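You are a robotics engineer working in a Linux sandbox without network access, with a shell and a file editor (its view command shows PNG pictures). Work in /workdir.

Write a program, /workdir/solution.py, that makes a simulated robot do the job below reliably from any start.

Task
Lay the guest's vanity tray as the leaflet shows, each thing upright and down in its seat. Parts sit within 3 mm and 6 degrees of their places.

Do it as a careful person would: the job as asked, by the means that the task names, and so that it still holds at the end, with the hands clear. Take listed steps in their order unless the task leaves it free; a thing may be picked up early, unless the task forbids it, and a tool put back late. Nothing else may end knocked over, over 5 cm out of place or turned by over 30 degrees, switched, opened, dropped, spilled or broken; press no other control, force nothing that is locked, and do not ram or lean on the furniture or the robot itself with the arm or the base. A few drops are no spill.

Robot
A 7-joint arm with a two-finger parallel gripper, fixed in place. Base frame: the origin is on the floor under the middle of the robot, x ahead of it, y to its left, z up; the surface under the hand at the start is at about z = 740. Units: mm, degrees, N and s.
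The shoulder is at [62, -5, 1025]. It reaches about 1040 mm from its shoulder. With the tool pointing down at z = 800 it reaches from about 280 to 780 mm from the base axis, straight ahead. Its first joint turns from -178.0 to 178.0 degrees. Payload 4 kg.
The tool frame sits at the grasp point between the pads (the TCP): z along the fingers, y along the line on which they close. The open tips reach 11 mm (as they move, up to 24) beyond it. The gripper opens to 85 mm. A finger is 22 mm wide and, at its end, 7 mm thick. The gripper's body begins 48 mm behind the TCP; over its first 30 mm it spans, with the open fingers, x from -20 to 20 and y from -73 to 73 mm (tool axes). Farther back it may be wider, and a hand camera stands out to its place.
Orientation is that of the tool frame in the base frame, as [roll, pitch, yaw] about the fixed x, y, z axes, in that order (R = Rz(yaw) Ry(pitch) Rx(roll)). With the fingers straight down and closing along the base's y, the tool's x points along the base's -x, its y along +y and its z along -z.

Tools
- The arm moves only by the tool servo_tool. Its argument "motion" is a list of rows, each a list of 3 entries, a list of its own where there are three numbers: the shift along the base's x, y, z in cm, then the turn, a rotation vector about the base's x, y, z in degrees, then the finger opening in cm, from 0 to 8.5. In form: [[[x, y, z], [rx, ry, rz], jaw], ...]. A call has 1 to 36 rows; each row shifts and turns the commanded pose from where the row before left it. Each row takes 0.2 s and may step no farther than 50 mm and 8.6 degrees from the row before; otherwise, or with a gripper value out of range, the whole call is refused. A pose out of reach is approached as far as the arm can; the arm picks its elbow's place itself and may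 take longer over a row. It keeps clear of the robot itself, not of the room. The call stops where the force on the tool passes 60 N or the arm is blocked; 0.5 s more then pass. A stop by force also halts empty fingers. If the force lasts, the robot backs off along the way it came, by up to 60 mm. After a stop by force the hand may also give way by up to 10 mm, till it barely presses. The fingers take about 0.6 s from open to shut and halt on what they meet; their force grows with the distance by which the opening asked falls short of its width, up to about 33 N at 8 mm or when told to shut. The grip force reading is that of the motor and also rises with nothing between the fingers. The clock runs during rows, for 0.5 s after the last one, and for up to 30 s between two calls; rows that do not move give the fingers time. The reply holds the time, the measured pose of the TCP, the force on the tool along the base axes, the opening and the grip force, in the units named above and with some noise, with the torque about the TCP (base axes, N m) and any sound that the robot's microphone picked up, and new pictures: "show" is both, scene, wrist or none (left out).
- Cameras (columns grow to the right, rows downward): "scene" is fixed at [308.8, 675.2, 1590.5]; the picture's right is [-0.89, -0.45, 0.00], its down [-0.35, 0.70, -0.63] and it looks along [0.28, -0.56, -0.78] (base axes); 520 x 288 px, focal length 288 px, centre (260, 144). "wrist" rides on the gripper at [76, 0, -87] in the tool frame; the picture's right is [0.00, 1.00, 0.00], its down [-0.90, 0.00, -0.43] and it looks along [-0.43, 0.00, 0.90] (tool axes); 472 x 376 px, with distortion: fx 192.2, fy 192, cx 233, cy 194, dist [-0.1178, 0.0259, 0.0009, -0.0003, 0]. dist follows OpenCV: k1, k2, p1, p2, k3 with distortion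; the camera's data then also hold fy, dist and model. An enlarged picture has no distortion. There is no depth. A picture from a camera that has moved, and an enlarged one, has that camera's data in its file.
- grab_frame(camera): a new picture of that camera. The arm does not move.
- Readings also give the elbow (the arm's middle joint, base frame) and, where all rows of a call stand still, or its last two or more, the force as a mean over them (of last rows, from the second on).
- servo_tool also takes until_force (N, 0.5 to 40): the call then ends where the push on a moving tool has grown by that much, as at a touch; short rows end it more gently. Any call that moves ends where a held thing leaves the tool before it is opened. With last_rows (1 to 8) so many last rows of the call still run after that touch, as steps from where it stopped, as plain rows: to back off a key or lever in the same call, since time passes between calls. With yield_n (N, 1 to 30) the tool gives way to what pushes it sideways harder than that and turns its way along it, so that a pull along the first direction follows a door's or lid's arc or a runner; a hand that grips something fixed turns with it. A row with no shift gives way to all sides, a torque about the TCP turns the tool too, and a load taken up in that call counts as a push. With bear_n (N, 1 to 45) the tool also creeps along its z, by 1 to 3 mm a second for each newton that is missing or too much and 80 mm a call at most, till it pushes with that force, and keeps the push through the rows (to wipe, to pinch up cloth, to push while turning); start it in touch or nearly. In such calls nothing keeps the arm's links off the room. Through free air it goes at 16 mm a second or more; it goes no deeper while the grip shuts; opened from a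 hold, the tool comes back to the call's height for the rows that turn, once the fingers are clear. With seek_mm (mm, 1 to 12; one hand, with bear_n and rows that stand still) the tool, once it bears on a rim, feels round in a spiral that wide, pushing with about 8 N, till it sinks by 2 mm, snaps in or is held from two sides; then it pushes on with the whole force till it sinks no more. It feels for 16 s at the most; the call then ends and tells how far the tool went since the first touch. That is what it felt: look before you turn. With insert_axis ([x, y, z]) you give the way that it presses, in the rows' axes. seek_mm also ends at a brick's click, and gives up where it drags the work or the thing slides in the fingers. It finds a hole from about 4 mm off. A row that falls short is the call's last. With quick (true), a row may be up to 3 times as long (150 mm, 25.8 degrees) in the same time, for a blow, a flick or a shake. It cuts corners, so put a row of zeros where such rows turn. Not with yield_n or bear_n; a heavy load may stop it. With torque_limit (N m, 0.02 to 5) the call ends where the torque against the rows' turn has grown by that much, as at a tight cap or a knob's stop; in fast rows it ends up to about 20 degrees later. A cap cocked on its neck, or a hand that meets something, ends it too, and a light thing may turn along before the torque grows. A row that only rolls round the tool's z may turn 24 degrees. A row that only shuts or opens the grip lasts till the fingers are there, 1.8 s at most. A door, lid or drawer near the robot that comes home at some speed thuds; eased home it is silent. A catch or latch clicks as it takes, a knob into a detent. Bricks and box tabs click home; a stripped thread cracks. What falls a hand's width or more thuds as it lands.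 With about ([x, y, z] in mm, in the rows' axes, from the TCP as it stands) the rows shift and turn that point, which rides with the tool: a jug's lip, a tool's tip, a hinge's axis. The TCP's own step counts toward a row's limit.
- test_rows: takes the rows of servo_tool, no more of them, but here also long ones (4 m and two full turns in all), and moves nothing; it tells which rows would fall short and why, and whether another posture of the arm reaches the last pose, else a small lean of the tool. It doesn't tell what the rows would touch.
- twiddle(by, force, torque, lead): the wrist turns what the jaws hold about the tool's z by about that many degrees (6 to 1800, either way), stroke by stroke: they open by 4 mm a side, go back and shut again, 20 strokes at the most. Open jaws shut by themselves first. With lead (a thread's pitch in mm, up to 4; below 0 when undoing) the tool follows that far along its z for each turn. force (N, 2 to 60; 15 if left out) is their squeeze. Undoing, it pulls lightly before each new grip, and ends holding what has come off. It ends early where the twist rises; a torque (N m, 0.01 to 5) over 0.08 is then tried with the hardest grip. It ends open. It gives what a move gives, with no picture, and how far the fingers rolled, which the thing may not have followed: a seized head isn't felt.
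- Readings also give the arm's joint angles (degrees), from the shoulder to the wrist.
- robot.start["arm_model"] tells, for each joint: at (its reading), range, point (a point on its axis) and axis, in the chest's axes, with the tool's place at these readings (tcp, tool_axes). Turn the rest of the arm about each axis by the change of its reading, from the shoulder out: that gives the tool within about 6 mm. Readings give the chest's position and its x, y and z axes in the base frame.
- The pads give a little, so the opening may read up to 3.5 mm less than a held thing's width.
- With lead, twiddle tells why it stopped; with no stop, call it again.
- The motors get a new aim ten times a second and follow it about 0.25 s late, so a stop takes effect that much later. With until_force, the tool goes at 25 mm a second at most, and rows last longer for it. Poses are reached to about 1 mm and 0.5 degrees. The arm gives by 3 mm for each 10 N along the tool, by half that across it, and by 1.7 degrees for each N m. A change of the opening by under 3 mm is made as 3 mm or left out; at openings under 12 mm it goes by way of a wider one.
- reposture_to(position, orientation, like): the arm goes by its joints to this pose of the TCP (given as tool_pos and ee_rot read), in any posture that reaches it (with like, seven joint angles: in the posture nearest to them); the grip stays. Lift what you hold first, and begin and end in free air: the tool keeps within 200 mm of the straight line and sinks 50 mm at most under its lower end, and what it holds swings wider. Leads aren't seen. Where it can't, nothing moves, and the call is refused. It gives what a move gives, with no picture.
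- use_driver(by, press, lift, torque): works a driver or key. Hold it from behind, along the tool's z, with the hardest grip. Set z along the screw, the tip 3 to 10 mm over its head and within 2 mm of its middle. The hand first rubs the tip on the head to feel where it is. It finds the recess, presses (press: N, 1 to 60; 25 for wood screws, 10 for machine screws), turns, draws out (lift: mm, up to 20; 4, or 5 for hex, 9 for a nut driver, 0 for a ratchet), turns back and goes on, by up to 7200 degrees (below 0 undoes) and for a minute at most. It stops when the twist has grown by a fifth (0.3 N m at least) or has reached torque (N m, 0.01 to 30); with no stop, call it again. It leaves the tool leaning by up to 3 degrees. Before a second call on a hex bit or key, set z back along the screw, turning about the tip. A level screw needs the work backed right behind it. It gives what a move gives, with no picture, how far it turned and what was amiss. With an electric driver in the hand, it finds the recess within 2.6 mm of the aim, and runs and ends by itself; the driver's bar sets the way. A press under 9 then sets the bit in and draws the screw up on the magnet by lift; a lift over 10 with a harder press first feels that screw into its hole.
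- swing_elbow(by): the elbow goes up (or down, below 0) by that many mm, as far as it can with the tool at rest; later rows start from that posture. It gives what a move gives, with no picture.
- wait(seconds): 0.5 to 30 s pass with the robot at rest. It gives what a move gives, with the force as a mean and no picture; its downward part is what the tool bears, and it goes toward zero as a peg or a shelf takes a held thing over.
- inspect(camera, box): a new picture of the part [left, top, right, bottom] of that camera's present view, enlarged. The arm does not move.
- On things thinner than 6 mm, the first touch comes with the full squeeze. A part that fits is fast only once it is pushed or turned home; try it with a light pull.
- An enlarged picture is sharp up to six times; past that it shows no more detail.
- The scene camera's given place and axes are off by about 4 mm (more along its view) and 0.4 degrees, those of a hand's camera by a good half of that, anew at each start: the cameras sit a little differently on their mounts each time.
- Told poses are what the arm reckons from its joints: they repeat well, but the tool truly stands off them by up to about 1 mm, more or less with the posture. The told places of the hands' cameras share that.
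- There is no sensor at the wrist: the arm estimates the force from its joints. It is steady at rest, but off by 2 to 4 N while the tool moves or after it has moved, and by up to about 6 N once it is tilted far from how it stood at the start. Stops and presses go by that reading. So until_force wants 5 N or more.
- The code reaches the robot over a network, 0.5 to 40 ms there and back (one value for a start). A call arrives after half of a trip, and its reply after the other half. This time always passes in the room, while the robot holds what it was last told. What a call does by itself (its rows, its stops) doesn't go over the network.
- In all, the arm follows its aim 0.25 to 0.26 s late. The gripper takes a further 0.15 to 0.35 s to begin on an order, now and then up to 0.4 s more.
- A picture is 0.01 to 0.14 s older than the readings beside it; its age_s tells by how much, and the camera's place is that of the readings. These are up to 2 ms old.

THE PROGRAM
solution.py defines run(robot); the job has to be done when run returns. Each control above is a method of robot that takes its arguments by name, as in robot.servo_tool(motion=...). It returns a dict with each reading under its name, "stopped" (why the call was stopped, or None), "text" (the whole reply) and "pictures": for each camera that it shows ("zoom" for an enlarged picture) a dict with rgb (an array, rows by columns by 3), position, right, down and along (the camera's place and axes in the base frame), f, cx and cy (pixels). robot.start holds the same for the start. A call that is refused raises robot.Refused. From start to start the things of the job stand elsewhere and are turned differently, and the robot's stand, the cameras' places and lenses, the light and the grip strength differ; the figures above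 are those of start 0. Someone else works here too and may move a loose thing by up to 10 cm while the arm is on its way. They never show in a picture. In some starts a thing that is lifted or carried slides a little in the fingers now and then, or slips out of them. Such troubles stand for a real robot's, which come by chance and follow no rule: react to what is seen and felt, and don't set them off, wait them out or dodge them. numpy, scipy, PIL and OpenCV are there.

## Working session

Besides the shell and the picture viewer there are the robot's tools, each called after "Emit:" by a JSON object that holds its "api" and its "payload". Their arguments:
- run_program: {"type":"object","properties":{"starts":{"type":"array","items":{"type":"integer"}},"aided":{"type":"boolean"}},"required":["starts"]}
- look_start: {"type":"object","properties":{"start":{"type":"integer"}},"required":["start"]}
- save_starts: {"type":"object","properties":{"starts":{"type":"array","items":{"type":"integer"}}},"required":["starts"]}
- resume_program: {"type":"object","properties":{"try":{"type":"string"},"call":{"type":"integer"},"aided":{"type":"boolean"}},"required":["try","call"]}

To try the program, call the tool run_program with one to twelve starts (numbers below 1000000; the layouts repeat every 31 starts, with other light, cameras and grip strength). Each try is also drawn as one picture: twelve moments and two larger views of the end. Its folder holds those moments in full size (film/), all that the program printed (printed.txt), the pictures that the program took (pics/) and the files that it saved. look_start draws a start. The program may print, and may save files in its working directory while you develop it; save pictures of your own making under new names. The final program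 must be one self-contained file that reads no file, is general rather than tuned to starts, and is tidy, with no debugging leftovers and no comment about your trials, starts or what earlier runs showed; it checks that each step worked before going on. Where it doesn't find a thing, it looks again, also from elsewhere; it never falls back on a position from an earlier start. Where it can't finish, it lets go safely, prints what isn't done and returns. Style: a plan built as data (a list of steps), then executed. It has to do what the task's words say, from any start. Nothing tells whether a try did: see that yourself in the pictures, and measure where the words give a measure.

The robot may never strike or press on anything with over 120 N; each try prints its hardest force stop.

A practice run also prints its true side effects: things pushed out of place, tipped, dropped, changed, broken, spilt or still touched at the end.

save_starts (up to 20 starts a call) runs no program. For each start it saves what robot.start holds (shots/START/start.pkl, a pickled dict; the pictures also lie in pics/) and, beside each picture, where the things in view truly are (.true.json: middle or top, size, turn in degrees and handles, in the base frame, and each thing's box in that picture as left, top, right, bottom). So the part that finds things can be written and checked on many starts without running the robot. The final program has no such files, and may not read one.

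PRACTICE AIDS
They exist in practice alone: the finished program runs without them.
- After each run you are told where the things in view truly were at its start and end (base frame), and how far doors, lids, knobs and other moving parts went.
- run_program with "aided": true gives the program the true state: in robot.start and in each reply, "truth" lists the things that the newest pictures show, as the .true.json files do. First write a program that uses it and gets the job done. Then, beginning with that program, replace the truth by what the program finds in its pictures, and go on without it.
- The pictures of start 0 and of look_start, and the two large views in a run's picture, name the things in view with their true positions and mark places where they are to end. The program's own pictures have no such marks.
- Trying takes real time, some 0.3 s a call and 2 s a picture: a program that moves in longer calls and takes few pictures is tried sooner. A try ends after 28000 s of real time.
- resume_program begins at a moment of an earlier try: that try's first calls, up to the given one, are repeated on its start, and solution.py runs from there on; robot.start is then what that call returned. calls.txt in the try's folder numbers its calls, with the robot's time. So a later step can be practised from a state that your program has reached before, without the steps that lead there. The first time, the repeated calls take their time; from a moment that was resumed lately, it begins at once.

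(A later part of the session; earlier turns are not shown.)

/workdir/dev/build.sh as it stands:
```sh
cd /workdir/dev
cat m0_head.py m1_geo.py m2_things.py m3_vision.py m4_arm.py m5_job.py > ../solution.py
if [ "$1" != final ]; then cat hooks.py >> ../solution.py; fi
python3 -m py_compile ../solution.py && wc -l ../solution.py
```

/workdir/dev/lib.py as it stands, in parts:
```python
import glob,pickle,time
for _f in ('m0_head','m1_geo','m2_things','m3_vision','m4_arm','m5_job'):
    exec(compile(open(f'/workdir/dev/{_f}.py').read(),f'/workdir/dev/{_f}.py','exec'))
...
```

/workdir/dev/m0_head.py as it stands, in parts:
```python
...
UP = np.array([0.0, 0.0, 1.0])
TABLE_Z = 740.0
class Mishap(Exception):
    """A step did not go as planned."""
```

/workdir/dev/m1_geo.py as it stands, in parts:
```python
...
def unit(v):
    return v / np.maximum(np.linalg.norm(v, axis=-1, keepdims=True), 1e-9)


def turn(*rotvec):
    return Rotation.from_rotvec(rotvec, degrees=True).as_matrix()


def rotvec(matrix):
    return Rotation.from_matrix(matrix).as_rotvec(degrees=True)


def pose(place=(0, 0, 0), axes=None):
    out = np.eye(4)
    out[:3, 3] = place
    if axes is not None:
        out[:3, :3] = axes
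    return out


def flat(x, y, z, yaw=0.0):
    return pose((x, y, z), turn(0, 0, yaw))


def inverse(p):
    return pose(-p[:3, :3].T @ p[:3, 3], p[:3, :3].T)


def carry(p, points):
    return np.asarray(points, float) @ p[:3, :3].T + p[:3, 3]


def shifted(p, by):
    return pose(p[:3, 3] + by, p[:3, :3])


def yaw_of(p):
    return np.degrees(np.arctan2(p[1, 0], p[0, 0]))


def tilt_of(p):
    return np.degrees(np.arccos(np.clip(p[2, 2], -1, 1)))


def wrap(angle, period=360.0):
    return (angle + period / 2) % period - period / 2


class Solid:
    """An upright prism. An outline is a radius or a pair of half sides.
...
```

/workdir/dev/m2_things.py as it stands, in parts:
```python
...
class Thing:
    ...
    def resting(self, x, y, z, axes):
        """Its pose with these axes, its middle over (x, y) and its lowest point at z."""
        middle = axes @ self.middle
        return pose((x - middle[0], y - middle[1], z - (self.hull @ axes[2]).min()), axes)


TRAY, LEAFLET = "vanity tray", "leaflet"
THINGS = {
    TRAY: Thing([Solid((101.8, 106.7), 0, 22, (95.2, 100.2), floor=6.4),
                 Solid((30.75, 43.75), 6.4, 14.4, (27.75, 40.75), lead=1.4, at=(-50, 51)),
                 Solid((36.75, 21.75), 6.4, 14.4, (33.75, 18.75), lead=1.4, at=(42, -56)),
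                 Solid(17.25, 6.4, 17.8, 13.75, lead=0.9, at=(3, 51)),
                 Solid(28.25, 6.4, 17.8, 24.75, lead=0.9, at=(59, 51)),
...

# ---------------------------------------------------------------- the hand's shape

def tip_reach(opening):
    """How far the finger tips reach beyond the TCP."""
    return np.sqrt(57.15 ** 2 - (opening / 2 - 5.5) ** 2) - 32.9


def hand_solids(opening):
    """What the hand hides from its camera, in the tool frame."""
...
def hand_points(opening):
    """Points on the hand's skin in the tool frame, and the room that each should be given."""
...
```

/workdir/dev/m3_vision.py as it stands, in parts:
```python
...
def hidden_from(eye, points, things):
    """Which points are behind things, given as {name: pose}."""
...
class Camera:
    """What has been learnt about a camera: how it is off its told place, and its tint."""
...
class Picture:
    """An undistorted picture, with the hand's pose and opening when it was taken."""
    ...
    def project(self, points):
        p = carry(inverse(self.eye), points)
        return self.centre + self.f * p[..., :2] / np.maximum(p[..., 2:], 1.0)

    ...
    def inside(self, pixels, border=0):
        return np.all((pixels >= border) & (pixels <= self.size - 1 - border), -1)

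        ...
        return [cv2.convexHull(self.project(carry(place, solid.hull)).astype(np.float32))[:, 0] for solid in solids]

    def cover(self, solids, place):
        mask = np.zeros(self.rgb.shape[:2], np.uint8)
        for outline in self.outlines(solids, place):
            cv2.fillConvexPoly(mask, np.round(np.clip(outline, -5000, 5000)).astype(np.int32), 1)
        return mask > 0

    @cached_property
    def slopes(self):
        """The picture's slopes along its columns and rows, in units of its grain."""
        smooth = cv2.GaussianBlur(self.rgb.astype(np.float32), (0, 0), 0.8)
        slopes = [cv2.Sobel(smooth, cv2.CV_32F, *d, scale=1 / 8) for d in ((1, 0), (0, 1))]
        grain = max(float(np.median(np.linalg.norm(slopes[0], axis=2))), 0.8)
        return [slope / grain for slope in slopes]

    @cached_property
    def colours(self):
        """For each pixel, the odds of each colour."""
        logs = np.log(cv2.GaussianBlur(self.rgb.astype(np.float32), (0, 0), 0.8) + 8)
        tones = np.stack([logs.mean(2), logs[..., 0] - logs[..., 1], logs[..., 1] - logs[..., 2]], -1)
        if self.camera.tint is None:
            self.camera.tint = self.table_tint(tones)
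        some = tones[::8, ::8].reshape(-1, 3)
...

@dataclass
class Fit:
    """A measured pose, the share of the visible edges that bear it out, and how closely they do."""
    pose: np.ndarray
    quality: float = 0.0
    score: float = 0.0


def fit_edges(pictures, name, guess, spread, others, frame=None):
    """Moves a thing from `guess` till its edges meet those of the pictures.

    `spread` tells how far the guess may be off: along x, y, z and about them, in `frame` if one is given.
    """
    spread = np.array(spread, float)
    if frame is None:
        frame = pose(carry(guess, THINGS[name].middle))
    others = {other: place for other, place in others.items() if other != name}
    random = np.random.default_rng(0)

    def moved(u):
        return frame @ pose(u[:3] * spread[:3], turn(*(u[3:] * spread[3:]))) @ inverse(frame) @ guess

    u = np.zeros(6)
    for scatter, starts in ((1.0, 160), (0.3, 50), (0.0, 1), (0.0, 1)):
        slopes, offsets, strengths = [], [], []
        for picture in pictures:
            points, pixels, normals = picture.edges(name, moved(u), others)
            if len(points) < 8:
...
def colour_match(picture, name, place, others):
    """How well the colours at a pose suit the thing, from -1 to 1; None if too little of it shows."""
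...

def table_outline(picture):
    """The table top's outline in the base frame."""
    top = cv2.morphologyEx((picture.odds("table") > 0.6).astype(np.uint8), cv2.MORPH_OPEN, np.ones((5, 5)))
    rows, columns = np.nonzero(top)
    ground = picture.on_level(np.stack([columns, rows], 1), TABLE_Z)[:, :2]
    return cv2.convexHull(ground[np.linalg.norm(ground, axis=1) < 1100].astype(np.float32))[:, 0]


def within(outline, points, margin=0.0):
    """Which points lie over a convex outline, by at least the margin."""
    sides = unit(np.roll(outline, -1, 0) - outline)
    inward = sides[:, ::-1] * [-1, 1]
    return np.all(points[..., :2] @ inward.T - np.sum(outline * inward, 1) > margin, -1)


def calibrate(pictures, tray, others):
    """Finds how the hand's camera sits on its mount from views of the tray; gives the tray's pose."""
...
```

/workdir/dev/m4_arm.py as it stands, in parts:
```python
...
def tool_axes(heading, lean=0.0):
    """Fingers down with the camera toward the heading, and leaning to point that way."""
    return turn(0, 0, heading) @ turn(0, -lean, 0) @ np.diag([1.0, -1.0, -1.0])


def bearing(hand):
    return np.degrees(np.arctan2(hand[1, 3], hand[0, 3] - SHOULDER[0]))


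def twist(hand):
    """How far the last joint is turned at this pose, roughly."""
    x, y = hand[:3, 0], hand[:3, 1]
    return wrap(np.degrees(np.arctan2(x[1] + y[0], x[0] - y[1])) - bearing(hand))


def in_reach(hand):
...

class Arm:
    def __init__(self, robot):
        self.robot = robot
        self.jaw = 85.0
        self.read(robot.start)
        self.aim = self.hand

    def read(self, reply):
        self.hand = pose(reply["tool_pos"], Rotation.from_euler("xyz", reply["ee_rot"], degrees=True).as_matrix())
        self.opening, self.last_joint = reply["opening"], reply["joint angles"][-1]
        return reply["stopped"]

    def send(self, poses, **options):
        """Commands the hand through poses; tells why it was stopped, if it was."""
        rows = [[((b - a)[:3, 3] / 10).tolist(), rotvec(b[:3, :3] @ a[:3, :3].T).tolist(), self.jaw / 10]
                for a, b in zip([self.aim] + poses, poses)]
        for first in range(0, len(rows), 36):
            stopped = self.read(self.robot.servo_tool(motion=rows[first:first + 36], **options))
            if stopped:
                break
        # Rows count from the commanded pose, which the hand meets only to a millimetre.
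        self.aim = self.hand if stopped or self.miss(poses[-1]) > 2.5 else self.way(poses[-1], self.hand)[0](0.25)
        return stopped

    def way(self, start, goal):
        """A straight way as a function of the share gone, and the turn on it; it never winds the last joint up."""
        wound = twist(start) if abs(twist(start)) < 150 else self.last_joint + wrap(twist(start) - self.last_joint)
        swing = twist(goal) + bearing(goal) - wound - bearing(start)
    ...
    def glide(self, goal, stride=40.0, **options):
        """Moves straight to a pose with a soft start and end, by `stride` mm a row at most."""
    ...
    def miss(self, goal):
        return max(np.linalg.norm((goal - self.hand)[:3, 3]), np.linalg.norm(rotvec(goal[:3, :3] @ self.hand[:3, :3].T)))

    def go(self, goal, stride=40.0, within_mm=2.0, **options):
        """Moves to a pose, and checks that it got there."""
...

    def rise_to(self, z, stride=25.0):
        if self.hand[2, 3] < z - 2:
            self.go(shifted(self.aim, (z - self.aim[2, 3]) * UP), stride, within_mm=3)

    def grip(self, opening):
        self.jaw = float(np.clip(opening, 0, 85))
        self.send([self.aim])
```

View /workdir/v/a.png

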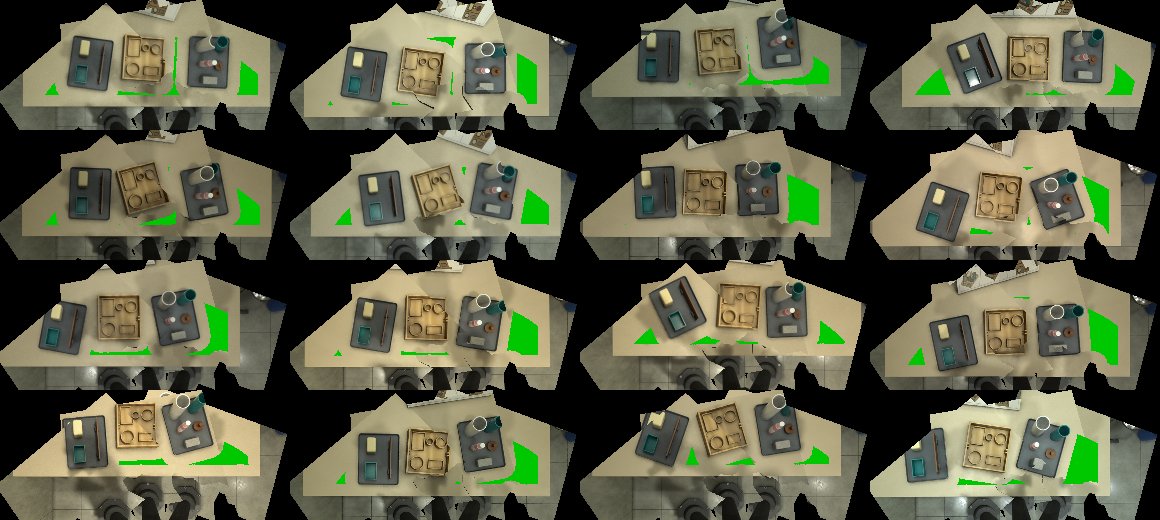

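```bash
cd /workdir/dev; mkdir -p old; cp m*.py old/; python3 - <<'E'
import re
s=open('m2_things.py').read()
a=s.index('@dataclass\nclass Step'); b=s.index("# ---------------------------------------------------------------- the hand's shape")
s=s[:a]+'''@dataclass
class Step:
    """One picture of the leaflet."""
    part: str
    base: str           # what it is put into
    seat: tuple         # where its foot comes to stand, in the base's frame
    depth: float        # how far the seat's rim stands above that
    across: float       # the direction in the part's frame along which the fingers close
    width: float        # the part's width there
    tips: float         # how far above its foot the finger tips end
    play: float = 0.8   # how far it can shift in its seat
    push: float = 10    # the force that brings it home


PLAN = [
    Step("divider strip", TRAY, (0, -7, 6), depth=16, across=90, width=6, tips=10),
    Step("soap rest", TRAY, (-50, 51, 6), depth=8.5, across=0, width=54, tips=12.5),
    Step("guest soap", "soap rest", (0, 0, 4), depth=19.5, across=0, width=42, tips=15, play=2.7),
    Step("lotion miniature", TRAY, (3, 51, 6), depth=12, across=0, width=26, tips=38),
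    Step("cotton jar", TRAY, (59, 51, 6), depth=12, across=0, width=48, tips=42),
    Step("jar stopper", "cotton jar", (0, 0, 64), depth=8, across=0, width=16, tips=16, push=25),
    Step("pumice stone", TRAY, (42, -56, 6), depth=8.5, across=90, width=36, tips=11),
    Step("rinsing cup", TRAY, (-50, -56, 6), depth=12, across=0, width=56, tips=54),
]


'''+s[b:]
s=s.replace('''    @cached_property
    def hull(self):
        return np.vstack([solid.hull for solid in self.solids])
''','''    @cached_property
    def hull(self):
        return np.vstack([solid.hull for solid in self.solids])

    @cached_property
    def waist(self):
        return max(self.solids, key=lambda solid: np.max(solid.outline))
''')
open('m2_things.py','w').write(s)

s=open('m4_arm.py').read()
s=s.replace('''class Arm:
    def __init__(self, robot):
        self.robot = robot
        self.jaw = 85.0
''','''def at_height(hand, z):
    """The pose above this one at height z, drawn toward the robot if that brings it into reach."""
    high = shifted(hand, (z - hand[2, 3]) * UP)
    inward = turn(0, 0, bearing(hand)) @ [-1, 0, 0]
    return next(filter(in_reach, (shifted(high, pull * inward) for pull in range(0, 41, 5))), high)


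class Arm:
    def __init__(self, robot):
        self.robot = robot
        self.jaw = 85.0
        self.held = None    # the pose of what is held, in the tool frame
''')
s=s.replace('''self.way(poses[-1], self.hand)[0](0.25)
        return stopped
''','''self.way(poses[-1], self.hand)[0](0.25)
        if self.held is not None and (self.opening < self.jaw + 1.5 or "left the tool" in (stopped or "")):
            self.held = None
            raise Mishap("the part slipped out of the fingers")
        return stopped
''')
a=s.index('    def rise_to')
s=s[:a]+'''    def rise_to(self, z, stride=25.0):
        if self.hand[2, 3] < z - 2:
            self.go(at_height(self.aim, z), stride, within_mm=3)

    def press(self, goal, force):
        """Lowers the hand to a pose and beyond till it meets that force, then eases off."""
        beyond = shifted(goal, -(1 + 0.6 * force) * UP)
        if not self.glide(beyond, 2.5, until_force=force):
            self.aim = beyond
            self.send([shifted(beyond, (self.hand - beyond)[2, 3] * UP)])

    def grip(self, opening):
        self.jaw = float(np.clip(opening, 0, 85))
        self.send([self.aim])


'''
open('m4_arm.py','w').write(s)
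E
cat > m5_world.py <<'E'
# ---------------------------------------------------------------- knowing what stands where

TRAVEL_Z = 905.0        # the empty hand clears everything on the table at this height
SURVEY = [(520, azimuth) for azimuth in (-20, 10, 40)]
WIDER_SURVEY = [(600, -35), (600, 55), (400, 55), (400, 10), (400, -35), (650, 10)]
WIDE_BOX = [63, 40, 403, 310]
FLOORS = {"table": TABLE_Z, "slate": TABLE_Z + 4, "wood": TABLE_Z + 6}
FOUND = 1.2             # the merit from which a thing counts as spotted


class World:
    """The poses of the things, and the looks that keep them up to date."""

    def __init__(self, robot, arm):
        self.robot, self.arm = robot, arm
        self.scene, self.wrist = (Camera(name, robot.start["pictures"][name]) for name in ("scene", "wrist"))
        self.mount = inverse(arm.hand) @ self.picture_of(self.wrist, self.wrist.lens).told
        self.table = None       # the table top's outline
        self.places = {}        # name: pose
        self.laid = {}          # name: pose in the tray's frame, of the parts that are in their seats
        self.vague = set()      # parts that have fallen or sit askew, and are yet to be measured
        self.spots = []         # free, level places to set a part down
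        self.bumps = []         # points where a finger met something unseen

    def note(self, name, place):
        self.places[name] = place
        if name == TRAY:
            self.places.update({part: place @ local for part, local in self.laid.items()})

    def middle_of(self, name):
        return carry(self.places[name], THINGS[name].middle)

    def stands(self, name):
        """Whether a part is known to stand upright on the table or on a tray's floor."""
        return name not in self.vague and tilt_of(self.places[name]) < 1 and self.places[name][2, 3] < TABLE_Z + 8

    def seat_of(self, step, yaw=0.0):
        return self.places[step.base] @ flat(*step.seat, yaw)

    def room(self, points, but=()):
        """How far points are from the known things and the table."""
        gap = points[:, 2] - FLOORS["slate"]
        for bump in self.bumps:
            gap = np.minimum(gap, np.linalg.norm(points - bump, axis=1) - 5)
        for name, place in self.places.items():
            local = carry(inverse(place), points)
            if name not in but and np.linalg.norm(local - THINGS[name].middle, axis=1).min() < THINGS[name].radius + 60:
                for solid in THINGS[name].solids:
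                    gap = np.minimum(gap, solid.distance(local) - (20 if name == LEAFLET else 0))
        return gap

    # -------- pictures

    def picture_of(self, camera, data):
        return Picture(camera, data, self.arm.hand, self.arm.opening)

    def zoom(self, camera, box):
        return self.picture_of(camera, self.robot.inspect(camera=camera.name, box=box)["pictures"]["zoom"])

    def look_at(self, points, margin=30.0):
        """A picture from the hand that takes in these points."""
        lens, local = self.wrist.lens, carry(inverse(self.arm.hand @ self.mount), points)
        depth = np.maximum(local[:, 2:], 30)
        pixels = np.vstack([[lens["cx"], lens["cy"]] + lens["f"] * (local[:, :2] + m) / depth for m in (-margin, margin)])
        size = np.array(lens["rgb"].shape[1::-1])
        half = size * np.clip((np.ptp(pixels, axis=0) / size).max(), 0.36, 0.74) / 2
        middle = np.clip((pixels.min(0) + pixels.max(0)) / 2, half + 20, size - half - 20)
        return self.zoom(self.wrist, [int(v) for v in (*(middle - half), *(middle + half))])

    def look_at_thing(self, name, margin=30.0):
        return self.look_at(carry(self.places[name], THINGS[name].hull), margin)

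    def view_from(self, radius, azimuth):
        self.arm.rise_to(TRAVEL_Z)
        self.arm.go(pose(turn(0, 0, azimuth) @ [radius, 0, 1020], tool_axes(azimuth, 20)), 45, within_mm=10)
        return self.zoom(self.wrist, WIDE_BOX)

    def views_of(self, name, twists, margin):
        """Slanting pictures of a thing from several sides, beginning with the nearest."""
        self.arm.rise_to(TRAVEL_Z)
        middle, pictures = self.middle_of(name), []
        outward = turn(0, 0, bearing(pose(middle)))
        for turned in sorted(twists, reverse=bool(twist(self.arm.hand) > 0)):
            for lean in range(0, 51, 5):
                axes = outward @ turn(0, -lean, 0) @ tool_axes(turned)
                back, lens = -axes @ self.mount[:3, 2], axes @ self.mount[:3, 3]
                hand = pose(middle + back * (TRAVEL_Z + lens[2] - middle[2]) / back[2] - lens, axes)
                if in_reach(hand) and self.room(carry(hand, hand_points(85)[0])).min() > 15:
                    self.arm.go(hand, within_mm=10)
                    pictures.append(self.look_at_thing(name, margin))
                    break
        if len(pictures) < 2:
            raise Mishap(f"the {name} cannot be viewed from two sides")
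        return pictures

    # -------- searching

    def spot_all(self, pictures, names, fallen=False, allowed=None):
        """Finds things in pictures, the surest first, so that no two take the same place."""
        def best(name):
            found = [pair for picture in pictures for pair in spot(
                picture, name, self.places, allowed or (lambda points: within(self.table, points, 8)), fallen)]
            return max(found, key=lambda pair: pair[0], default=(0.0, None))

        first = {name: best(name) for name in names}
        for name in sorted(first, key=lambda name: -first[name][0]):
            merit, place = first[name]
            if merit > FOUND and any(np.linalg.norm((place - other)[:2, 3]) < 50 for other in self.places.values()):
                merit, place = best(name)
            if merit > FOUND:
                self.note(name, place)

    def search(self, pictures, names, fallen):
        """Looks for things in the pictures, and from elsewhere for those that do not show."""
        self.spot_all(pictures, names, fallen)
        for view in WIDER_SURVEY:
            missing = [name for name in names if name not in self.places]
            if missing:
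                self.spot_all([self.view_from(*view)], missing, fallen)

    def survey(self):
        """Finds the table, the leaflet, the tray and the parts, and learns how the hand's camera sits."""
        self.places = {}
        picture = self.picture_of(self.scene, self.scene.lens)
        self.table = table_outline(picture)
        self.spot_all([picture], [LEAFLET])
        pictures = [self.view_from(*view) for view in SURVEY]
        self.search(pictures, [TRAY] + [step.part for step in PLAN], False)
        if TRAY not in self.places:
            raise Mishap("the tray does not show")
        self.spots = free_spots(pictures)
        self.note(TRAY, calibrate(self.views_of(TRAY, (-80, 0, 80), 15), self.places[TRAY], self.places))

    def take_stock(self):
        """After a mishap, finds out anew where everything is."""
        pictures = [self.view_from(*view) for view in SURVEY]
        if TRAY not in self.places or not any(self.measure(picture, TRAY, 5) for picture in pictures):
            for name in [TRAY, *self.laid]:
                self.places.pop(name, None)
            self.search(pictures, [TRAY], False)
            if TRAY not in self.places:
                raise Mishap("the tray does not show")
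        self.review([step for step in PLAN if step.part in self.laid])
        for name in set(self.places) - {TRAY, LEAFLET} - set(self.laid) - self.vague:
            nearest = min(pictures, key=lambda p: np.linalg.norm(p.project(self.middle_of(name)) - p.centre))
            if not self.measure(nearest, name, 4):
                del self.places[name]
        missing = [step.part for step in PLAN if step.part not in self.places]
        self.search(pictures, missing, True)
        self.vague.update(missing)

    # -------- measuring

    def measure(self, picture, name, spread):
        """Measures a thing at rest near its known place; tells whether it is there."""
        round_one = not THINGS[name].period and tilt_of(self.places[name]) < 10
        turned = 0 if round_one else min(spread, 50 * spread / THINGS[name].radius)
        fit = fit_edges([picture], name, self.places[name], (spread, spread, 0, 0, 0, turned), self.places)
        match = colour_match(picture, name, fit.pose, self.places)
        there = fit.quality > (0.45 if match is None or match > 0.15 else 0.7)
        if there:
            self.note(name, fit.pose)
        return there

    def floor_under(self, picture, name):
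        """The height of what a part stands on, told by the colour round its foot."""
        place = self.places[name]
        ring = carry(place, Solid.ring(np.add(THINGS[name].solids[0].outline, 5), 3)[0])
        pixels = picture.project(ring[~picture.hidden(ring, self.places)])
        columns, rows = np.round(pixels[picture.inside(pixels)]).astype(int).T
        odds = {colour: picture.odds(colour)[rows, columns].sum() for colour in FLOORS}
        odds["slate"] *= 2
        return FLOORS[max(odds, key=odds.get)] if max(odds.values()) > 3 else place[2, 3]

    def sight(self, name, spread):
        """Looks at a part again, and follows it if it has been moved."""
        picture = self.look_at_thing(name)
        if not self.measure(picture, name, spread):
            before, stood = self.middle_of(name), self.stands(name)
            del self.places[name]
            picture = self.zoom(self.wrist, WIDE_BOX)
            self.spot_all([picture], [name], not stood, lambda points: np.linalg.norm(points - before, axis=-1) < 140)
            if name not in self.places:
                raise Mishap(f"the {name} is gone from its place")
        if self.stands(name):
            lift = self.floor_under(picture, name) - self.places[name][2, 3]
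            if abs(lift) > 0.3:
                self.places[name] = shifted(self.places[name], lift * UP)
                self.measure(picture, name, 3)

    def trace(self, name):
        """Measures, from all sides, a part that may lie any way."""
        thing, before = THINGS[name], self.middle_of(name)
        pictures = self.views_of(name, (-125, -45, 45, 125), 60)
        guesses = [self.places[name]] + [place for picture in pictures for _, place in spot(
            picture, name, self.places, lambda points: np.linalg.norm(points - before, axis=-1) < thing.radius + 25, True)[:3]]
        fit = fit_any_way(pictures, name, guesses, self.places)
        if fit.quality < 0.5:
            del self.places[name]
            raise Mishap(f"the {name} cannot be made out")
        place = tidied(name, fit.pose)
        floor = min(FLOORS.values(), key=lambda z: abs(z - place[2, 3]))
        if tilt_of(place) < 3 and abs(floor - place[2, 3]) < 2.5:
            place = thing.resting(*carry(place, thing.middle)[:2], floor, turn(0, 0, yaw_of(place)))
        self.places[name] = place
        self.vague.discard(name)

    def review(self, steps):
        """Views the tray from two sides, and keeps as laid only those of these parts that are down in their seats."""
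        pictures = self.views_of(TRAY, (-80, 80), 25)
        fits = [fit_edges([picture], TRAY, self.places[TRAY], (3, 3, 0.7, 0.15, 0.15, 1), self.places) for picture in pictures]
        if min(fit.quality for fit in fits) < 0.4:
            raise Mishap("the tray is gone from its place")
        tray = np.mean([fit.pose for fit in fits], 0)
        self.note(TRAY, flat(*tray[:2, 3], TABLE_Z, yaw_of(tray)))
        for picture, fit in zip(pictures, fits):
            picture.told = self.places[TRAY] @ inverse(fit.pose) @ picture.told
        for step in steps:
            self.laid.pop(step.part, None)
            if (step.base == TRAY or step.base in self.laid) and self.seated(pictures, step):
                self.laid[step.part] = inverse(self.places[TRAY]) @ self.places[step.part]
            else:
                self.vague.add(step.part)

    def seated(self, pictures, step):
        """Whether the pictures are told better by the part in its seat than by the part off it."""
        name, seat = step.part, self.seat_of(step)
        turned = 1 if THINGS[name].period else 0
        snug = fit_edges(pictures, name, seat, (step.play / 2, step.play / 2, 0, 0, 0, turned), self.places)
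        free = fit_edges(pictures, name, shifted(seat, 3 * UP), (3, 3, 4, 4, 4, 2 * turned), self.places)
        off = inverse(seat) @ free.pose
        near = np.hypot(off[0, 3], off[1, 3]) < 2.8 and off[2, 3] < 2 and tilt_of(off) < 3
        if snug.quality > 0.5 and (near or snug.score > free.score - 0.08):
            off = inverse(seat) @ snug.pose
            self.places[name] = seat @ flat(*np.clip(off[:2, 3], -step.play, step.play), 0, yaw_of(off))
            return True
        if free.quality > 0.5:
            self.places[name] = free.pose
        return False


E
cat > m6_job.py <<'E'
# ---------------------------------------------------------------- choosing a grasp

@dataclass
class Grasp:
    grip: np.ndarray    # the hand's pose in the part's frame
    width: float        # the part's width between the fingers
    opening: float      # the opening on the way down
    target: np.ndarray  # the part's pose when it is let go


def seat_grip(step, heading, lean):
    """The hand's pose in the frame of a part that is to go into its seat."""
    axes = tool_axes(heading, lean)
    back = min((THINGS[step.part].height - step.tips) / 2, 15)
    height = step.tips + 11 * abs(axes[2, 0]) - back * axes[2, 2]
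    return pose(height * UP - (tip_reach(step.width) - back) * axes[:, 2], axes)


def crowding(world, hand, opening, but):
    """The cost of bringing the hand straight down to a pose."""
    if not in_reach(hand) or not in_reach(at_height(hand, TRAVEL_Z)):
        return np.inf
    points, margins = hand_points(opening)
    points = carry(hand, points)
    gap = (world.room(np.vstack([points + rise * UP for rise in (0, 15, 35, 60)]), but) - np.tile(margins, 4)).min()
    return max(6 - gap, 0) + 20 * max(-gap, 0) + abs(twist(hand)) / 60 + max(abs(twist(hand)) - 100, 0) / 10


def best_opening(world, hand, width, but):
    """The cost of taking a part with the hand at this pose, and the opening for it."""
    return min((crowding(world, hand, min(width + extra, 85), but) + (24 - extra) / 5, min(width + extra, 85))
               for extra in (24, 12))


def grasp_for_seat(world, step):
    """The grasp with the most room at both ends, the least lean and the best view of the seat; None if none will do."""
    thing, place = THINGS[step.part], world.places[step.part]
    headings = (step.across - 90, step.across + 90) if thing.period else range(0, 360, 15)
    seat = world.seat_of(step)
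    foot = carry(seat, Solid.ring(thing.solids[0].outline, 8)[0] + (step.depth + 1) * UP)
    screens = {name: p for name, p in world.places.items() if name not in (step.part, step.base)}
    options = []
    for lean in (0, 5, 10, 15, 20, 25, 30, 35, -10, -20):
        takes, puts = [], []
        for heading in headings:
            grip = seat_grip(step, heading, lean)
            takes.append((*best_opening(world, place @ grip, step.width, [step.part]), heading))
            hidden = hidden_from((seat @ grip @ world.mount)[:3, 3], foot, screens).mean()
            puts.append((crowding(world, seat @ grip, step.width + 8, [step.part, step.base]) + 15 * hidden, heading))
        (take_cost, opening, heading), (put_cost, put_heading) = min(takes), min(puts)
        options.append((take_cost + put_cost + abs(lean) / 3,
                        Grasp(seat_grip(step, heading, lean), step.width, opening, world.seat_of(step, put_heading - heading))))
    cost, grasp = min(options, key=lambda pair: pair[0])
    return grasp if cost < 60 else None


def resting_place(world, name, grip, width, tilts):
    """The cost and the pose of the best free spot for a part in this grip; `tilts` gives each tilt its cost."""
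    thing, options = THINGS[name], [(np.inf, None)]
    source = (world.places[name] if name in world.places else world.arm.hand)[:3, 3]
    lean = np.degrees(np.arctan2(grip[2, 0], -grip[2, 2]))
    for x, y, z in world.spots:
        distance = np.hypot(x - source[0], y - source[1]) / 100 + abs(np.hypot(x, y) - 560) / 30
        for tilt, penalty in tilts.items():
            for turned in range(-135, 136, 45) if abs(wrap(lean + tilt)) <= 75 else ():
                axes = tool_axes(bearing(flat(x, y, z)) + turned, lean + tilt) @ grip[:3, :3].T
                target = thing.resting(x, y, z, axes)
                cost = penalty + distance + abs(wrap(lean + tilt)) / 10 + 5 * unit(target[:2, 3]) @ axes[:2, 2]
                if cost < options[-1][0] and world.room(carry(target, thing.hull) + 15 * UP, [name]).min() > 10:
                    cost += crowding(world, target @ grip, min(width + 12, 85), [name])
                    if cost < options[-1][0]:
                        options.append((cost, target))
    return options[-1]


def grasp_for_table(world, name):
    """A grasp that takes a part from wherever it lies to a free spot, upright or a step nearer to that."""
    thing, place = THINGS[name], world.places[name]
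    centre = (thing.waist.z0 + thing.waist.z1) / 2 * UP
    halves = np.broadcast_to(thing.waist.outline, 2)
    takes = []
    for heading in range(0, 360, 90 if thing.period or tilt_of(place) > 10 else 30):
        along, across = halves if heading % 180 == 0 else halves[::-1]
        tipping = np.degrees(np.arctan2(along - thing.waist.rounding / 2, centre[2]))
        tilts = {0: 0, 90: 45, -90: 45, **{tilt: 5 + abs(tilt) / 2 for tilt in (-45, -30, -15, 15, 30, 45) if abs(tilt) < 0.7 * tipping}}
        for lean in range(-180, 180, 15):
            axes = tool_axes(heading, lean)
            down = place[2, :3] @ axes
            if across < 41 and down[2] < -0.45 and abs(down[1]) < 0.65:
                grips = [(pose(centre - (tip_reach(2 * across) - back) * axes[:, 2], axes), back) for back in (14, 9, 5, 2)]
                cost, opening, grip = min(((cost + (14 - back) / 2, opening, grip) for grip, back in grips for cost, opening in [
                    best_opening(world, place @ grip, 2 * across, [])]), key=lambda option: option[0])
                takes.append((cost + 10 * (1 + down[2]), opening, grip, 2 * across, tilts))
    options = [(120, None)]
    for take_cost, opening, grip, width, tilts in sorted(takes, key=lambda take: take[0]):
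        if take_cost < options[-1][0]:
            cost, target = resting_place(world, name, grip, width, tilts)
            if take_cost + cost < options[-1][0]:
                options.append((take_cost + cost, Grasp(grip, width, opening, target)))
    if options[-1][1] is None:
        raise Mishap(f"there is no room to take the {name}")
    return options[-1][1]


# ---------------------------------------------------------------- the job

class Job:
    def __init__(self, robot):
        self.arm = Arm(robot)
        self.world = World(robot, self.arm)
        self.part = None    # the part that was taken last

    def approach(self, name, grasp):
        """Brings the open fingers down round a part, looking again on the way; tells whether it stayed in its place."""
        arm, world, planned = self.arm, self.world, self.world.places[name]
        hand = planned @ grasp.grip
        tips = carry(hand, hand_points(grasp.opening)[0])[:, 2].min()
        clear = carry(planned, THINGS[name].hull)[:, 2].max() - tips + 8
        arm.rise_to(TRAVEL_Z)
        arm.jaw = grasp.opening
        for rise in (max(TRAVEL_Z - hand[2, 3], clear), clear):
            hand = world.places[name] @ grasp.grip
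            arm.go(at_height(hand, hand[2, 3] + rise))
            before = world.middle_of(name)
            world.sight(name, 5)
            change = inverse(planned) @ world.places[name]
            if np.linalg.norm(change[:3, 3]) > 14 or np.linalg.norm(rotvec(change[:3, :3])) > 12:
                return False
        if np.linalg.norm(world.middle_of(name) - before) > 3:
            return False
        hand = world.places[name] @ grasp.grip
        if arm.miss(shifted(hand, clear * UP)) > 2.5:
            arm.go(shifted(hand, clear * UP), 10)
        if arm.glide(hand, 5, until_force=8) and arm.miss(hand) > 3:
            world.bumps += list(carry(arm.hand, hand_points(arm.opening)[0][:18]))
            del world.places[name]
            raise Mishap(f"the fingers met something on the way to the {name}")
        return True

    def take(self, name, grasp):
        """Closes the fingers, which centre and square the part, and checks that they hold it."""
        arm, world = self.arm, self.world
        if world.stands(name) and THINGS[name].radius < 60 and np.linalg.norm((world.places[name] - world.places[TRAY])[:2, 3]) > 170:
            world.spots.append(world.places[name][:3, 3])
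        arm.grip(grasp.width - 10)
        off = inverse(world.places.pop(name) @ grasp.grip) @ arm.hand
        if not -4.5 < arm.opening - grasp.width < 2.5:
            raise Mishap(f"the fingers did not close on the {name}")
        self.part, arm.held = name, inverse(grasp.grip @ pose(off[:3, 3] * [1, 0, 1], turn(0, rotvec(off[:3, :3])[1], 0)))
        world.bumps = []

    def carry_over(self, goal, least):
        """Carries the held part to at least so far above a pose of the hand, and no higher than it must."""
        arm = self.arm
        points = np.vstack([carry(arm.held, THINGS[self.part].hull), hand_points(arm.opening)[0]])
        for z in np.arange(max(arm.hand[2, 3] + 25, goal[2, 3] + least), 1000, 8):
            start, end = at_height(arm.aim, z), at_height(goal, z)
            at = arm.way(start, end)[0]
            if all(self.world.room(carry(at(share), points)).min() > 18 for share in np.linspace(0, 1, 40)):
                break
        arm.go(start, 15)
        arm.go(end, 28)

    def let_go(self):
        """Opens the fingers and draws them up clear of the part."""
        arm = self.arm
        place, arm.held = arm.hand @ arm.held, None
        self.world.places[self.part] = place
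        arm.grip(arm.opening + 10)
        if arm.opening > arm.jaw + 2:
            arm.grip(arm.opening + 10)
        tips = carry(arm.hand, hand_points(arm.opening)[0])[:, 2].min()
        arm.rise_to(arm.hand[2, 3] + carry(place, THINGS[self.part].hull)[:, 2].max() - tips + 15, 12)
        arm.jaw = 85.0

    def set_down(self, target):
        """Sets the held part down on a free spot."""
        arm, thing = self.arm, THINGS[self.part]
        goal = target @ inverse(arm.held)
        self.carry_over(goal, 25)
        arm.go(shifted(goal, 15 * UP), 12, until_force=10)
        arm.press(goal, 6)
        self.let_go()
        if tilt_of(target) < 1:
            self.world.places[self.part] = target
        else:
            self.world.vague.add(self.part)

    def free_hand(self):
        """Gets rid of what the fingers hold without dropping it, and lifts the hand."""
        arm = self.arm
        if arm.held is not None:
            grip = inverse(arm.held)
            target = resting_place(self.world, self.part, grip, arm.opening, {0: 0, 90: 45, -90: 45})[1]
            if target is None:
                arm.glide(shifted(arm.aim, (TABLE_Z - arm.aim[2, 3]) * UP), 5, until_force=8)
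                self.let_go()
                self.world.vague.add(self.part)
            else:
                self.set_down(target)
        elif arm.hand[2, 3] < TRAVEL_Z - 20:
            arm.grip(max(arm.opening + 10, arm.jaw))
        arm.rise_to(TRAVEL_Z)
        arm.jaw = 85.0

    def measure_held(self, picture, taken):
        """Measures how the part sits in the fingers: as it was taken, slid down, or slid and turned."""
        name, hand = self.part, self.arm.hand
        spreads = {(1.2, 0.6, 0.6, 0, 0, 0.3): 0, (3, 0.6, 6, 0, 0, 0.3): 0.03, (5, 1, 7, 1, 10, 1): 0.18}
        if self.arm.opening < 10:
            spreads = {(0, 0.6, 0, 0, 0, 0.5): 0}   # seen edge-on, a thin part shows no slide
        fits = [(fit_edges([picture], name, hand @ taken, spread, self.world.places, hand), doubt) for spread, doubt in spreads.items()]
        fit = max(fits, key=lambda pair: pair[0].score - pair[1])[0]
        if fit.quality < 0.4:
            raise Mishap(f"the {name} does not show in the fingers")
        self.arm.held = inverse(hand) @ fit.pose

    def aim(self, step, taken):
        """Measures the held part and the tray in one picture; gives the hand's pose that seats the part."""
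        arm, world, thing = self.arm, self.world, THINGS[step.part]
        picture = world.look_at(np.vstack([carry(arm.hand @ arm.held, thing.hull), carry(world.seat_of(step), thing.hull)]), 40)
        self.measure_held(picture, taken)
        world.places[step.part] = arm.hand @ arm.held
        there = world.measure(picture, TRAY, 2) or world.measure(picture, TRAY, 6)
        yaw = yaw_of(inverse(world.seat_of(step)) @ world.places.pop(step.part))
        if not there:
            raise Mishap("the tray is gone from its place")
        return world.seat_of(step, np.round(yaw / thing.period) * thing.period if thing.period else yaw) @ inverse(arm.held)

    def put(self, step, grasp):
        """Brings the held part over its seat, lines it up, and lowers it till it is down."""
        arm, taken = self.arm, self.arm.held
        hover = step.depth + (10 if step.width < 10 else 5)
        self.carry_over(grasp.target @ inverse(taken), step.depth + 14)
        goal = self.aim(step, taken)
        for _ in range(4):
            for _ in range(3):
                arm.glide(shifted(goal, hover * UP), 5, until_force=10)
                goal = self.aim(step, taken)
                if arm.miss(shifted(goal, (arm.hand - goal)[2, 3] * UP)) < 1.2:
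                    break
            tips = carry(goal, hand_points(arm.opening)[0][:18])
            spare = next(rise for rise in np.arange(0, 50, 0.5) if self.world.room(tips + rise * UP).min() > 1)
            if spare:
                arm.glide(shifted(goal, spare * UP), 2.5, until_force=8)
            else:
                arm.press(goal, 8)
            if (arm.hand - goal)[2, 3] > spare + 2:
                goal = self.aim(step, taken)
            short = (arm.hand - goal)[2, 3]
            if short < step.depth - 3:
                if not spare and (short > 2 or step.push > 10):
                    arm.press(shifted(arm.aim, -short * UP), step.push)
                return
        raise Mishap(f"the {step.part} does not go into its seat")

    def lay(self, step):
        """Works on a step: stands its part up or brings it nearer if need be, seats it, and checks."""
        world, name = self.world, step.part
        for _ in range(8):
            if name not in world.places:
                raise Mishap(f"the {name} does not show")
            if name in world.vague:
                world.trace(name)
            direct = grasp_for_seat(world, step) if world.stands(name) else None
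            grasp = direct or grasp_for_table(world, name)
            if not self.approach(name, grasp):
                continue
            self.take(name, grasp)
            if not direct:
                self.set_down(grasp.target)
                continue
            self.put(step, grasp)
            self.let_go()
            world.laid[name] = inverse(world.places[TRAY]) @ world.places[name]
            world.review([step])
            if name in world.laid:
                return
        raise Mishap(f"the {name} could not be seated")


def run(robot):
    job = Job(robot)
    world, failures, shaken = job.world, dict.fromkeys([TRAY] + [step.part for step in PLAN], 0), False
    surveyed = checked = False
    while failures[TRAY] < 4:
        subject = TRAY
        try:
            if shaken:
                job.free_hand()
            if not surveyed:
                world.survey()
            elif shaken:
                world.take_stock()
            surveyed, shaken = True, False
            steps = [step for step in PLAN if step.part not in world.laid and failures[step.part] < 4
                     and (step.base == TRAY or step.base in world.laid)]
            if steps:
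                subject, checked = steps[0].part, False
                job.lay(steps[0])
            elif not checked:
                world.review([step for step in PLAN if step.part in world.laid])
                checked = True
            else:
                break
        except (Mishap, robot.Refused) as mishap:
            print(f"Trouble: {mishap}.")
            failures[subject] += 1
            shaken = True
    job.free_hand()
    undone = [step.part for step in PLAN if step.part not in world.laid]
    print(f"Not laid: {', '.join(undone)}." if undone else "The tray is laid.")
E
git mv 2>/dev/null; rm m5_job.py
python3 - <<'E'
s=open('/workdir/dev/m3_vision.py').read()
s=s.replace('''def table_outline(picture):''','''def fit_any_way(pictures, name, guesses, others):
    """The best fit of a part that may lie any way, from several guesses."""
    fits = [fit_edges(pictures, name, guess, (5, 5, 6, 10, 10, 10), others) for guess in guesses]
    best = max(fits, key=lambda fit: fit.score)
    return fit_edges(pictures, name, best.pose, (2, 2, 2, 3, 3, 3), others)


def tidied(name, place):
    """Of the poses that look the same, the most upright; a round thing is spun till its x is level."""
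    thing = THINGS[name]
    if place[2, 2] < 0 and len(thing.solids) == 1 and thing.solids[0].hole is None:
        place = place @ pose(thing.height * UP, turn(180, 0, 0))
    return place if thing.period else place @ flat(0, 0, 0, -np.degrees(np.arctan2(place[2, 0], place[2, 1])))


def free_spots(pictures):
    """Points on the table with nothing but bare table round them."""
    ground = np.stack(np.meshgrid(np.arange(250, 850, 5), np.arange(-650, 800, 5), [TABLE_Z], indexing="ij"), -1)[:, :, 0]
    bare = np.zeros(ground.shape[:2], bool)
    for picture in pictures:
        odds = picture.odds("table") * ~picture.cover(hand_solids(picture.opening), picture.hand)
        bare |= cv2.remap(odds, picture.project(ground).astype(np.float32), None, cv2.INTER_LINEAR) > 0.5
    clearance = 5 * cv2.distanceTransform(np.pad(bare, 1).astype(np.uint8), cv2.DIST_L2, 5)[1:-1, 1:-1]
    clearance[np.abs(np.linalg.norm(ground[..., :2], axis=-1) - 570) > 140] = 0
    spots = []
    while clearance.max() > (60 if spots else 40) and len(spots) < 5:
        spots.append(ground[np.unravel_index(clearance.argmax(), clearance.shape)])
        clearance[np.linalg.norm(ground - spots[-1], axis=-1) < 90] = 0
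    return spots


def table_outline(picture):''')
open('/workdir/dev/m3_vision.py','w').write(s)
E
sed -i 's/m5_job.py/m5_world.py m6_job.py/' build.sh; sed -i "s/'m5_job'/'m5_world','m6_job'/" lib.py
cat > hooks.py <<'E'


# ======== development hooks
import pickle as _pk, time as _tm
_LOG = []; _F = open('dbg.txt', 'w'); _ST = {'t': 0, 'truth': {}, 'n': 0, 'job': None}
def _p(*a):
    print(*a, file=_F); _F.flush()
def _r(v, n=1): return np.round(np.asarray(v, float), n).tolist()
def _ps(p): return f"{_r(p[:3,3])} yaw {yaw_of(p):.1f} tilt {tilt_of(p):.1f}"
def _truth(r):
    j = _ST['job']
    for t in r.get('truth') or []:
        n = t['name']; o = _ST['truth'].get(n); held = j is not None and j.arm.held is not None and j.part == n
        if o and (np.abs(np.subtract(o['centre'], t['centre'])).max() > 1.5 or abs(o['tilt'] - t['tilt']) > 1):
            small = np.abs(np.subtract(o['centre'], t['centre'])).max() < 8 and t['tilt'] < 3
            _p('      TRUTH' if held or small else '      MOVED', n, t['centre'], 'yaw', t['yaw'], 'tilt', t['tilt'], t['foot_top_z'], 'was', o['centre'])
        _ST['truth'][n] = t
        if held and np.linalg.norm(np.subtract(t['centre'], _ST['hand'][:3, 3])) < 45:
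            c = carry(inverse(_ST['hand']), t['centre']); o = _ST.get('inhand')
            if o is not None and o[0] == n and np.linalg.norm(c - o[1]) > 2.2: _p('      SLID', n, _r(c - o[1]), 'tilt', t['tilt'], 'was', o[2])
            _ST['inhand'] = (n, c, t['tilt'])
    if j is not None and j.arm.held is None: _ST['inhand'] = None
class _Rob:
    def __init__(s, r): s.r = r; s.start = r.start; s.Refused = r.Refused; _truth(r.start)
    def __getattr__(s, k):
        def f(**kw):
            r = getattr(s.r, k)(**kw); _ST['n'] += 1
            if 'tool_pos' in r:
                m = kw.get('motion'); _ST['hand'] = pose(r['tool_pos'], Rotation.from_euler('xyz', r['ee_rot'], degrees=True).as_matrix())
                _p(f"  #{_ST['n']} t={r['t']:.0f}", len(m) if m else k, *[f'{a[:5]}={b}' for a, b in kw.items() if a != 'motion'], _r(r['tool_pos']), _r(r['ee_rot']), 'F', _r(r['force']), 'op', r['opening'], (r['stopped'] or '')[:17], r.get('sound') or '')
                if r['stopped'] and 'as much as was asked' not in r['stopped']: _p('      STOP', r['stopped'])
            else:
                _p(f"  #{_ST['n']} pic", len(_LOG))
                j = _ST['job']; a = j.arm; w = j.world
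                _LOG.append(dict(pic=list(r['pictures'].values())[0], cam=kw['camera'], hand=a.hand, opening=a.opening, truth=r.get('truth'), places=dict(w.places), laid=dict(w.laid), held=a.held, part=j.part, offset=w.wrist.offset, tint=w.wrist.tint, fits=[], n=_ST['n'], stack=list(_ST['stack']), spots=list(w.spots), table=w.table))
            _truth(r)
            return r
        return f
_fit0 = fit_edges
def fit_edges(pictures, name, guess, spread, others, frame=None):
    f = _fit0(pictures, name, guess, spread, others, frame)
    if not _ST.get('quiet'):
        d = inverse(guess) @ f.pose
        _p(f"      fit {name} {tuple(round(float(s),1) if s%1 else int(s) for s in spread)} q={f.quality:.2f}/{f.score:.2f} {_ps(f.pose)} by {_r((f.pose-guess)[:3,3])}")
        for v in _LOG[::-1]:
            if any(v['pic']['rgb'] is p.rgb for p in pictures):
                v['fits'].append((name, f.pose, f.quality, guess, tuple(spread), dict(others), frame))
    return f
_spot0 = spot
def spot(picture, name, *a, **k):
    _ST['quiet'] = 1; r = _spot0(picture, name, *a, **k); _ST['quiet'] = 0
    if r and r[0][0] > 0.9: _p(f"      spot {name} {r[0][0]:.2f} {_ps(r[0][1])}")
    return r
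_ST['stack'] = []
def _wrapped(f, name):
    def g(*a, **k):
        _p(name, *[x.part if isinstance(x, Step) else x for x in a if isinstance(x, (Step, str))])
        _ST['stack'].append(name)
        try: r = f(*a, **k)
        except Mishap as m:
            if not getattr(m, 'seen', 0): _p('MISHAP', name, m); m.seen = 1
            raise
        finally: _ST['stack'].pop()
        if isinstance(r, (bool, np.bool_)) and not r: _p('   NOTE', name, 'false', *[x.part if isinstance(x, Step) else x for x in a if isinstance(x, (Step, str))])
        if name.startswith('grasp'): _p('   NOTE no grasp' if r is None else f"   {'NOTE' if name[-1]=='e' else '->'} lean {np.degrees(np.arctan2(r.grip[2,0],-r.grip[2,2])):.0f} opening {r.opening} target {_ps(r.target)}")
        return r
    return g
for _c, _ns in ((World, ('survey', 'take_stock', 'trace', 'review', 'seated')), (Job, ('approach', 'take', 'put', 'let_go', 'lay', 'set_down', 'free_hand'))):
    for _n in _ns: setattr(_c, _n, _wrapped(getattr(_c, _n), _n))
grasp_for_seat = _wrapped(grasp_for_seat, 'grasp_for_seat'); grasp_for_table = _wrapped(grasp_for_table, 'grasp_for_table')
_init0 = Job.__init__
def _init(self, robot): _init0(self, robot); _ST['job'] = self
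Job.__init__ = _init
_run0 = run
def run(robot):
    t = _tm.process_time()
    try: _run0(_Rob(robot))
    finally:
        _p('END cpu', round(_tm.process_time() - t, 1))
        for v in _LOG:
            v['pic'] = dict(v['pic']); v['pic']['rgb'] = cv2.imencode('.png', v['pic']['rgb'])[1]
        _pk.dump(_LOG, open('log.pkl', 'wb'))
E
bash build.sh
```

```text
1460 ../solution.py
```

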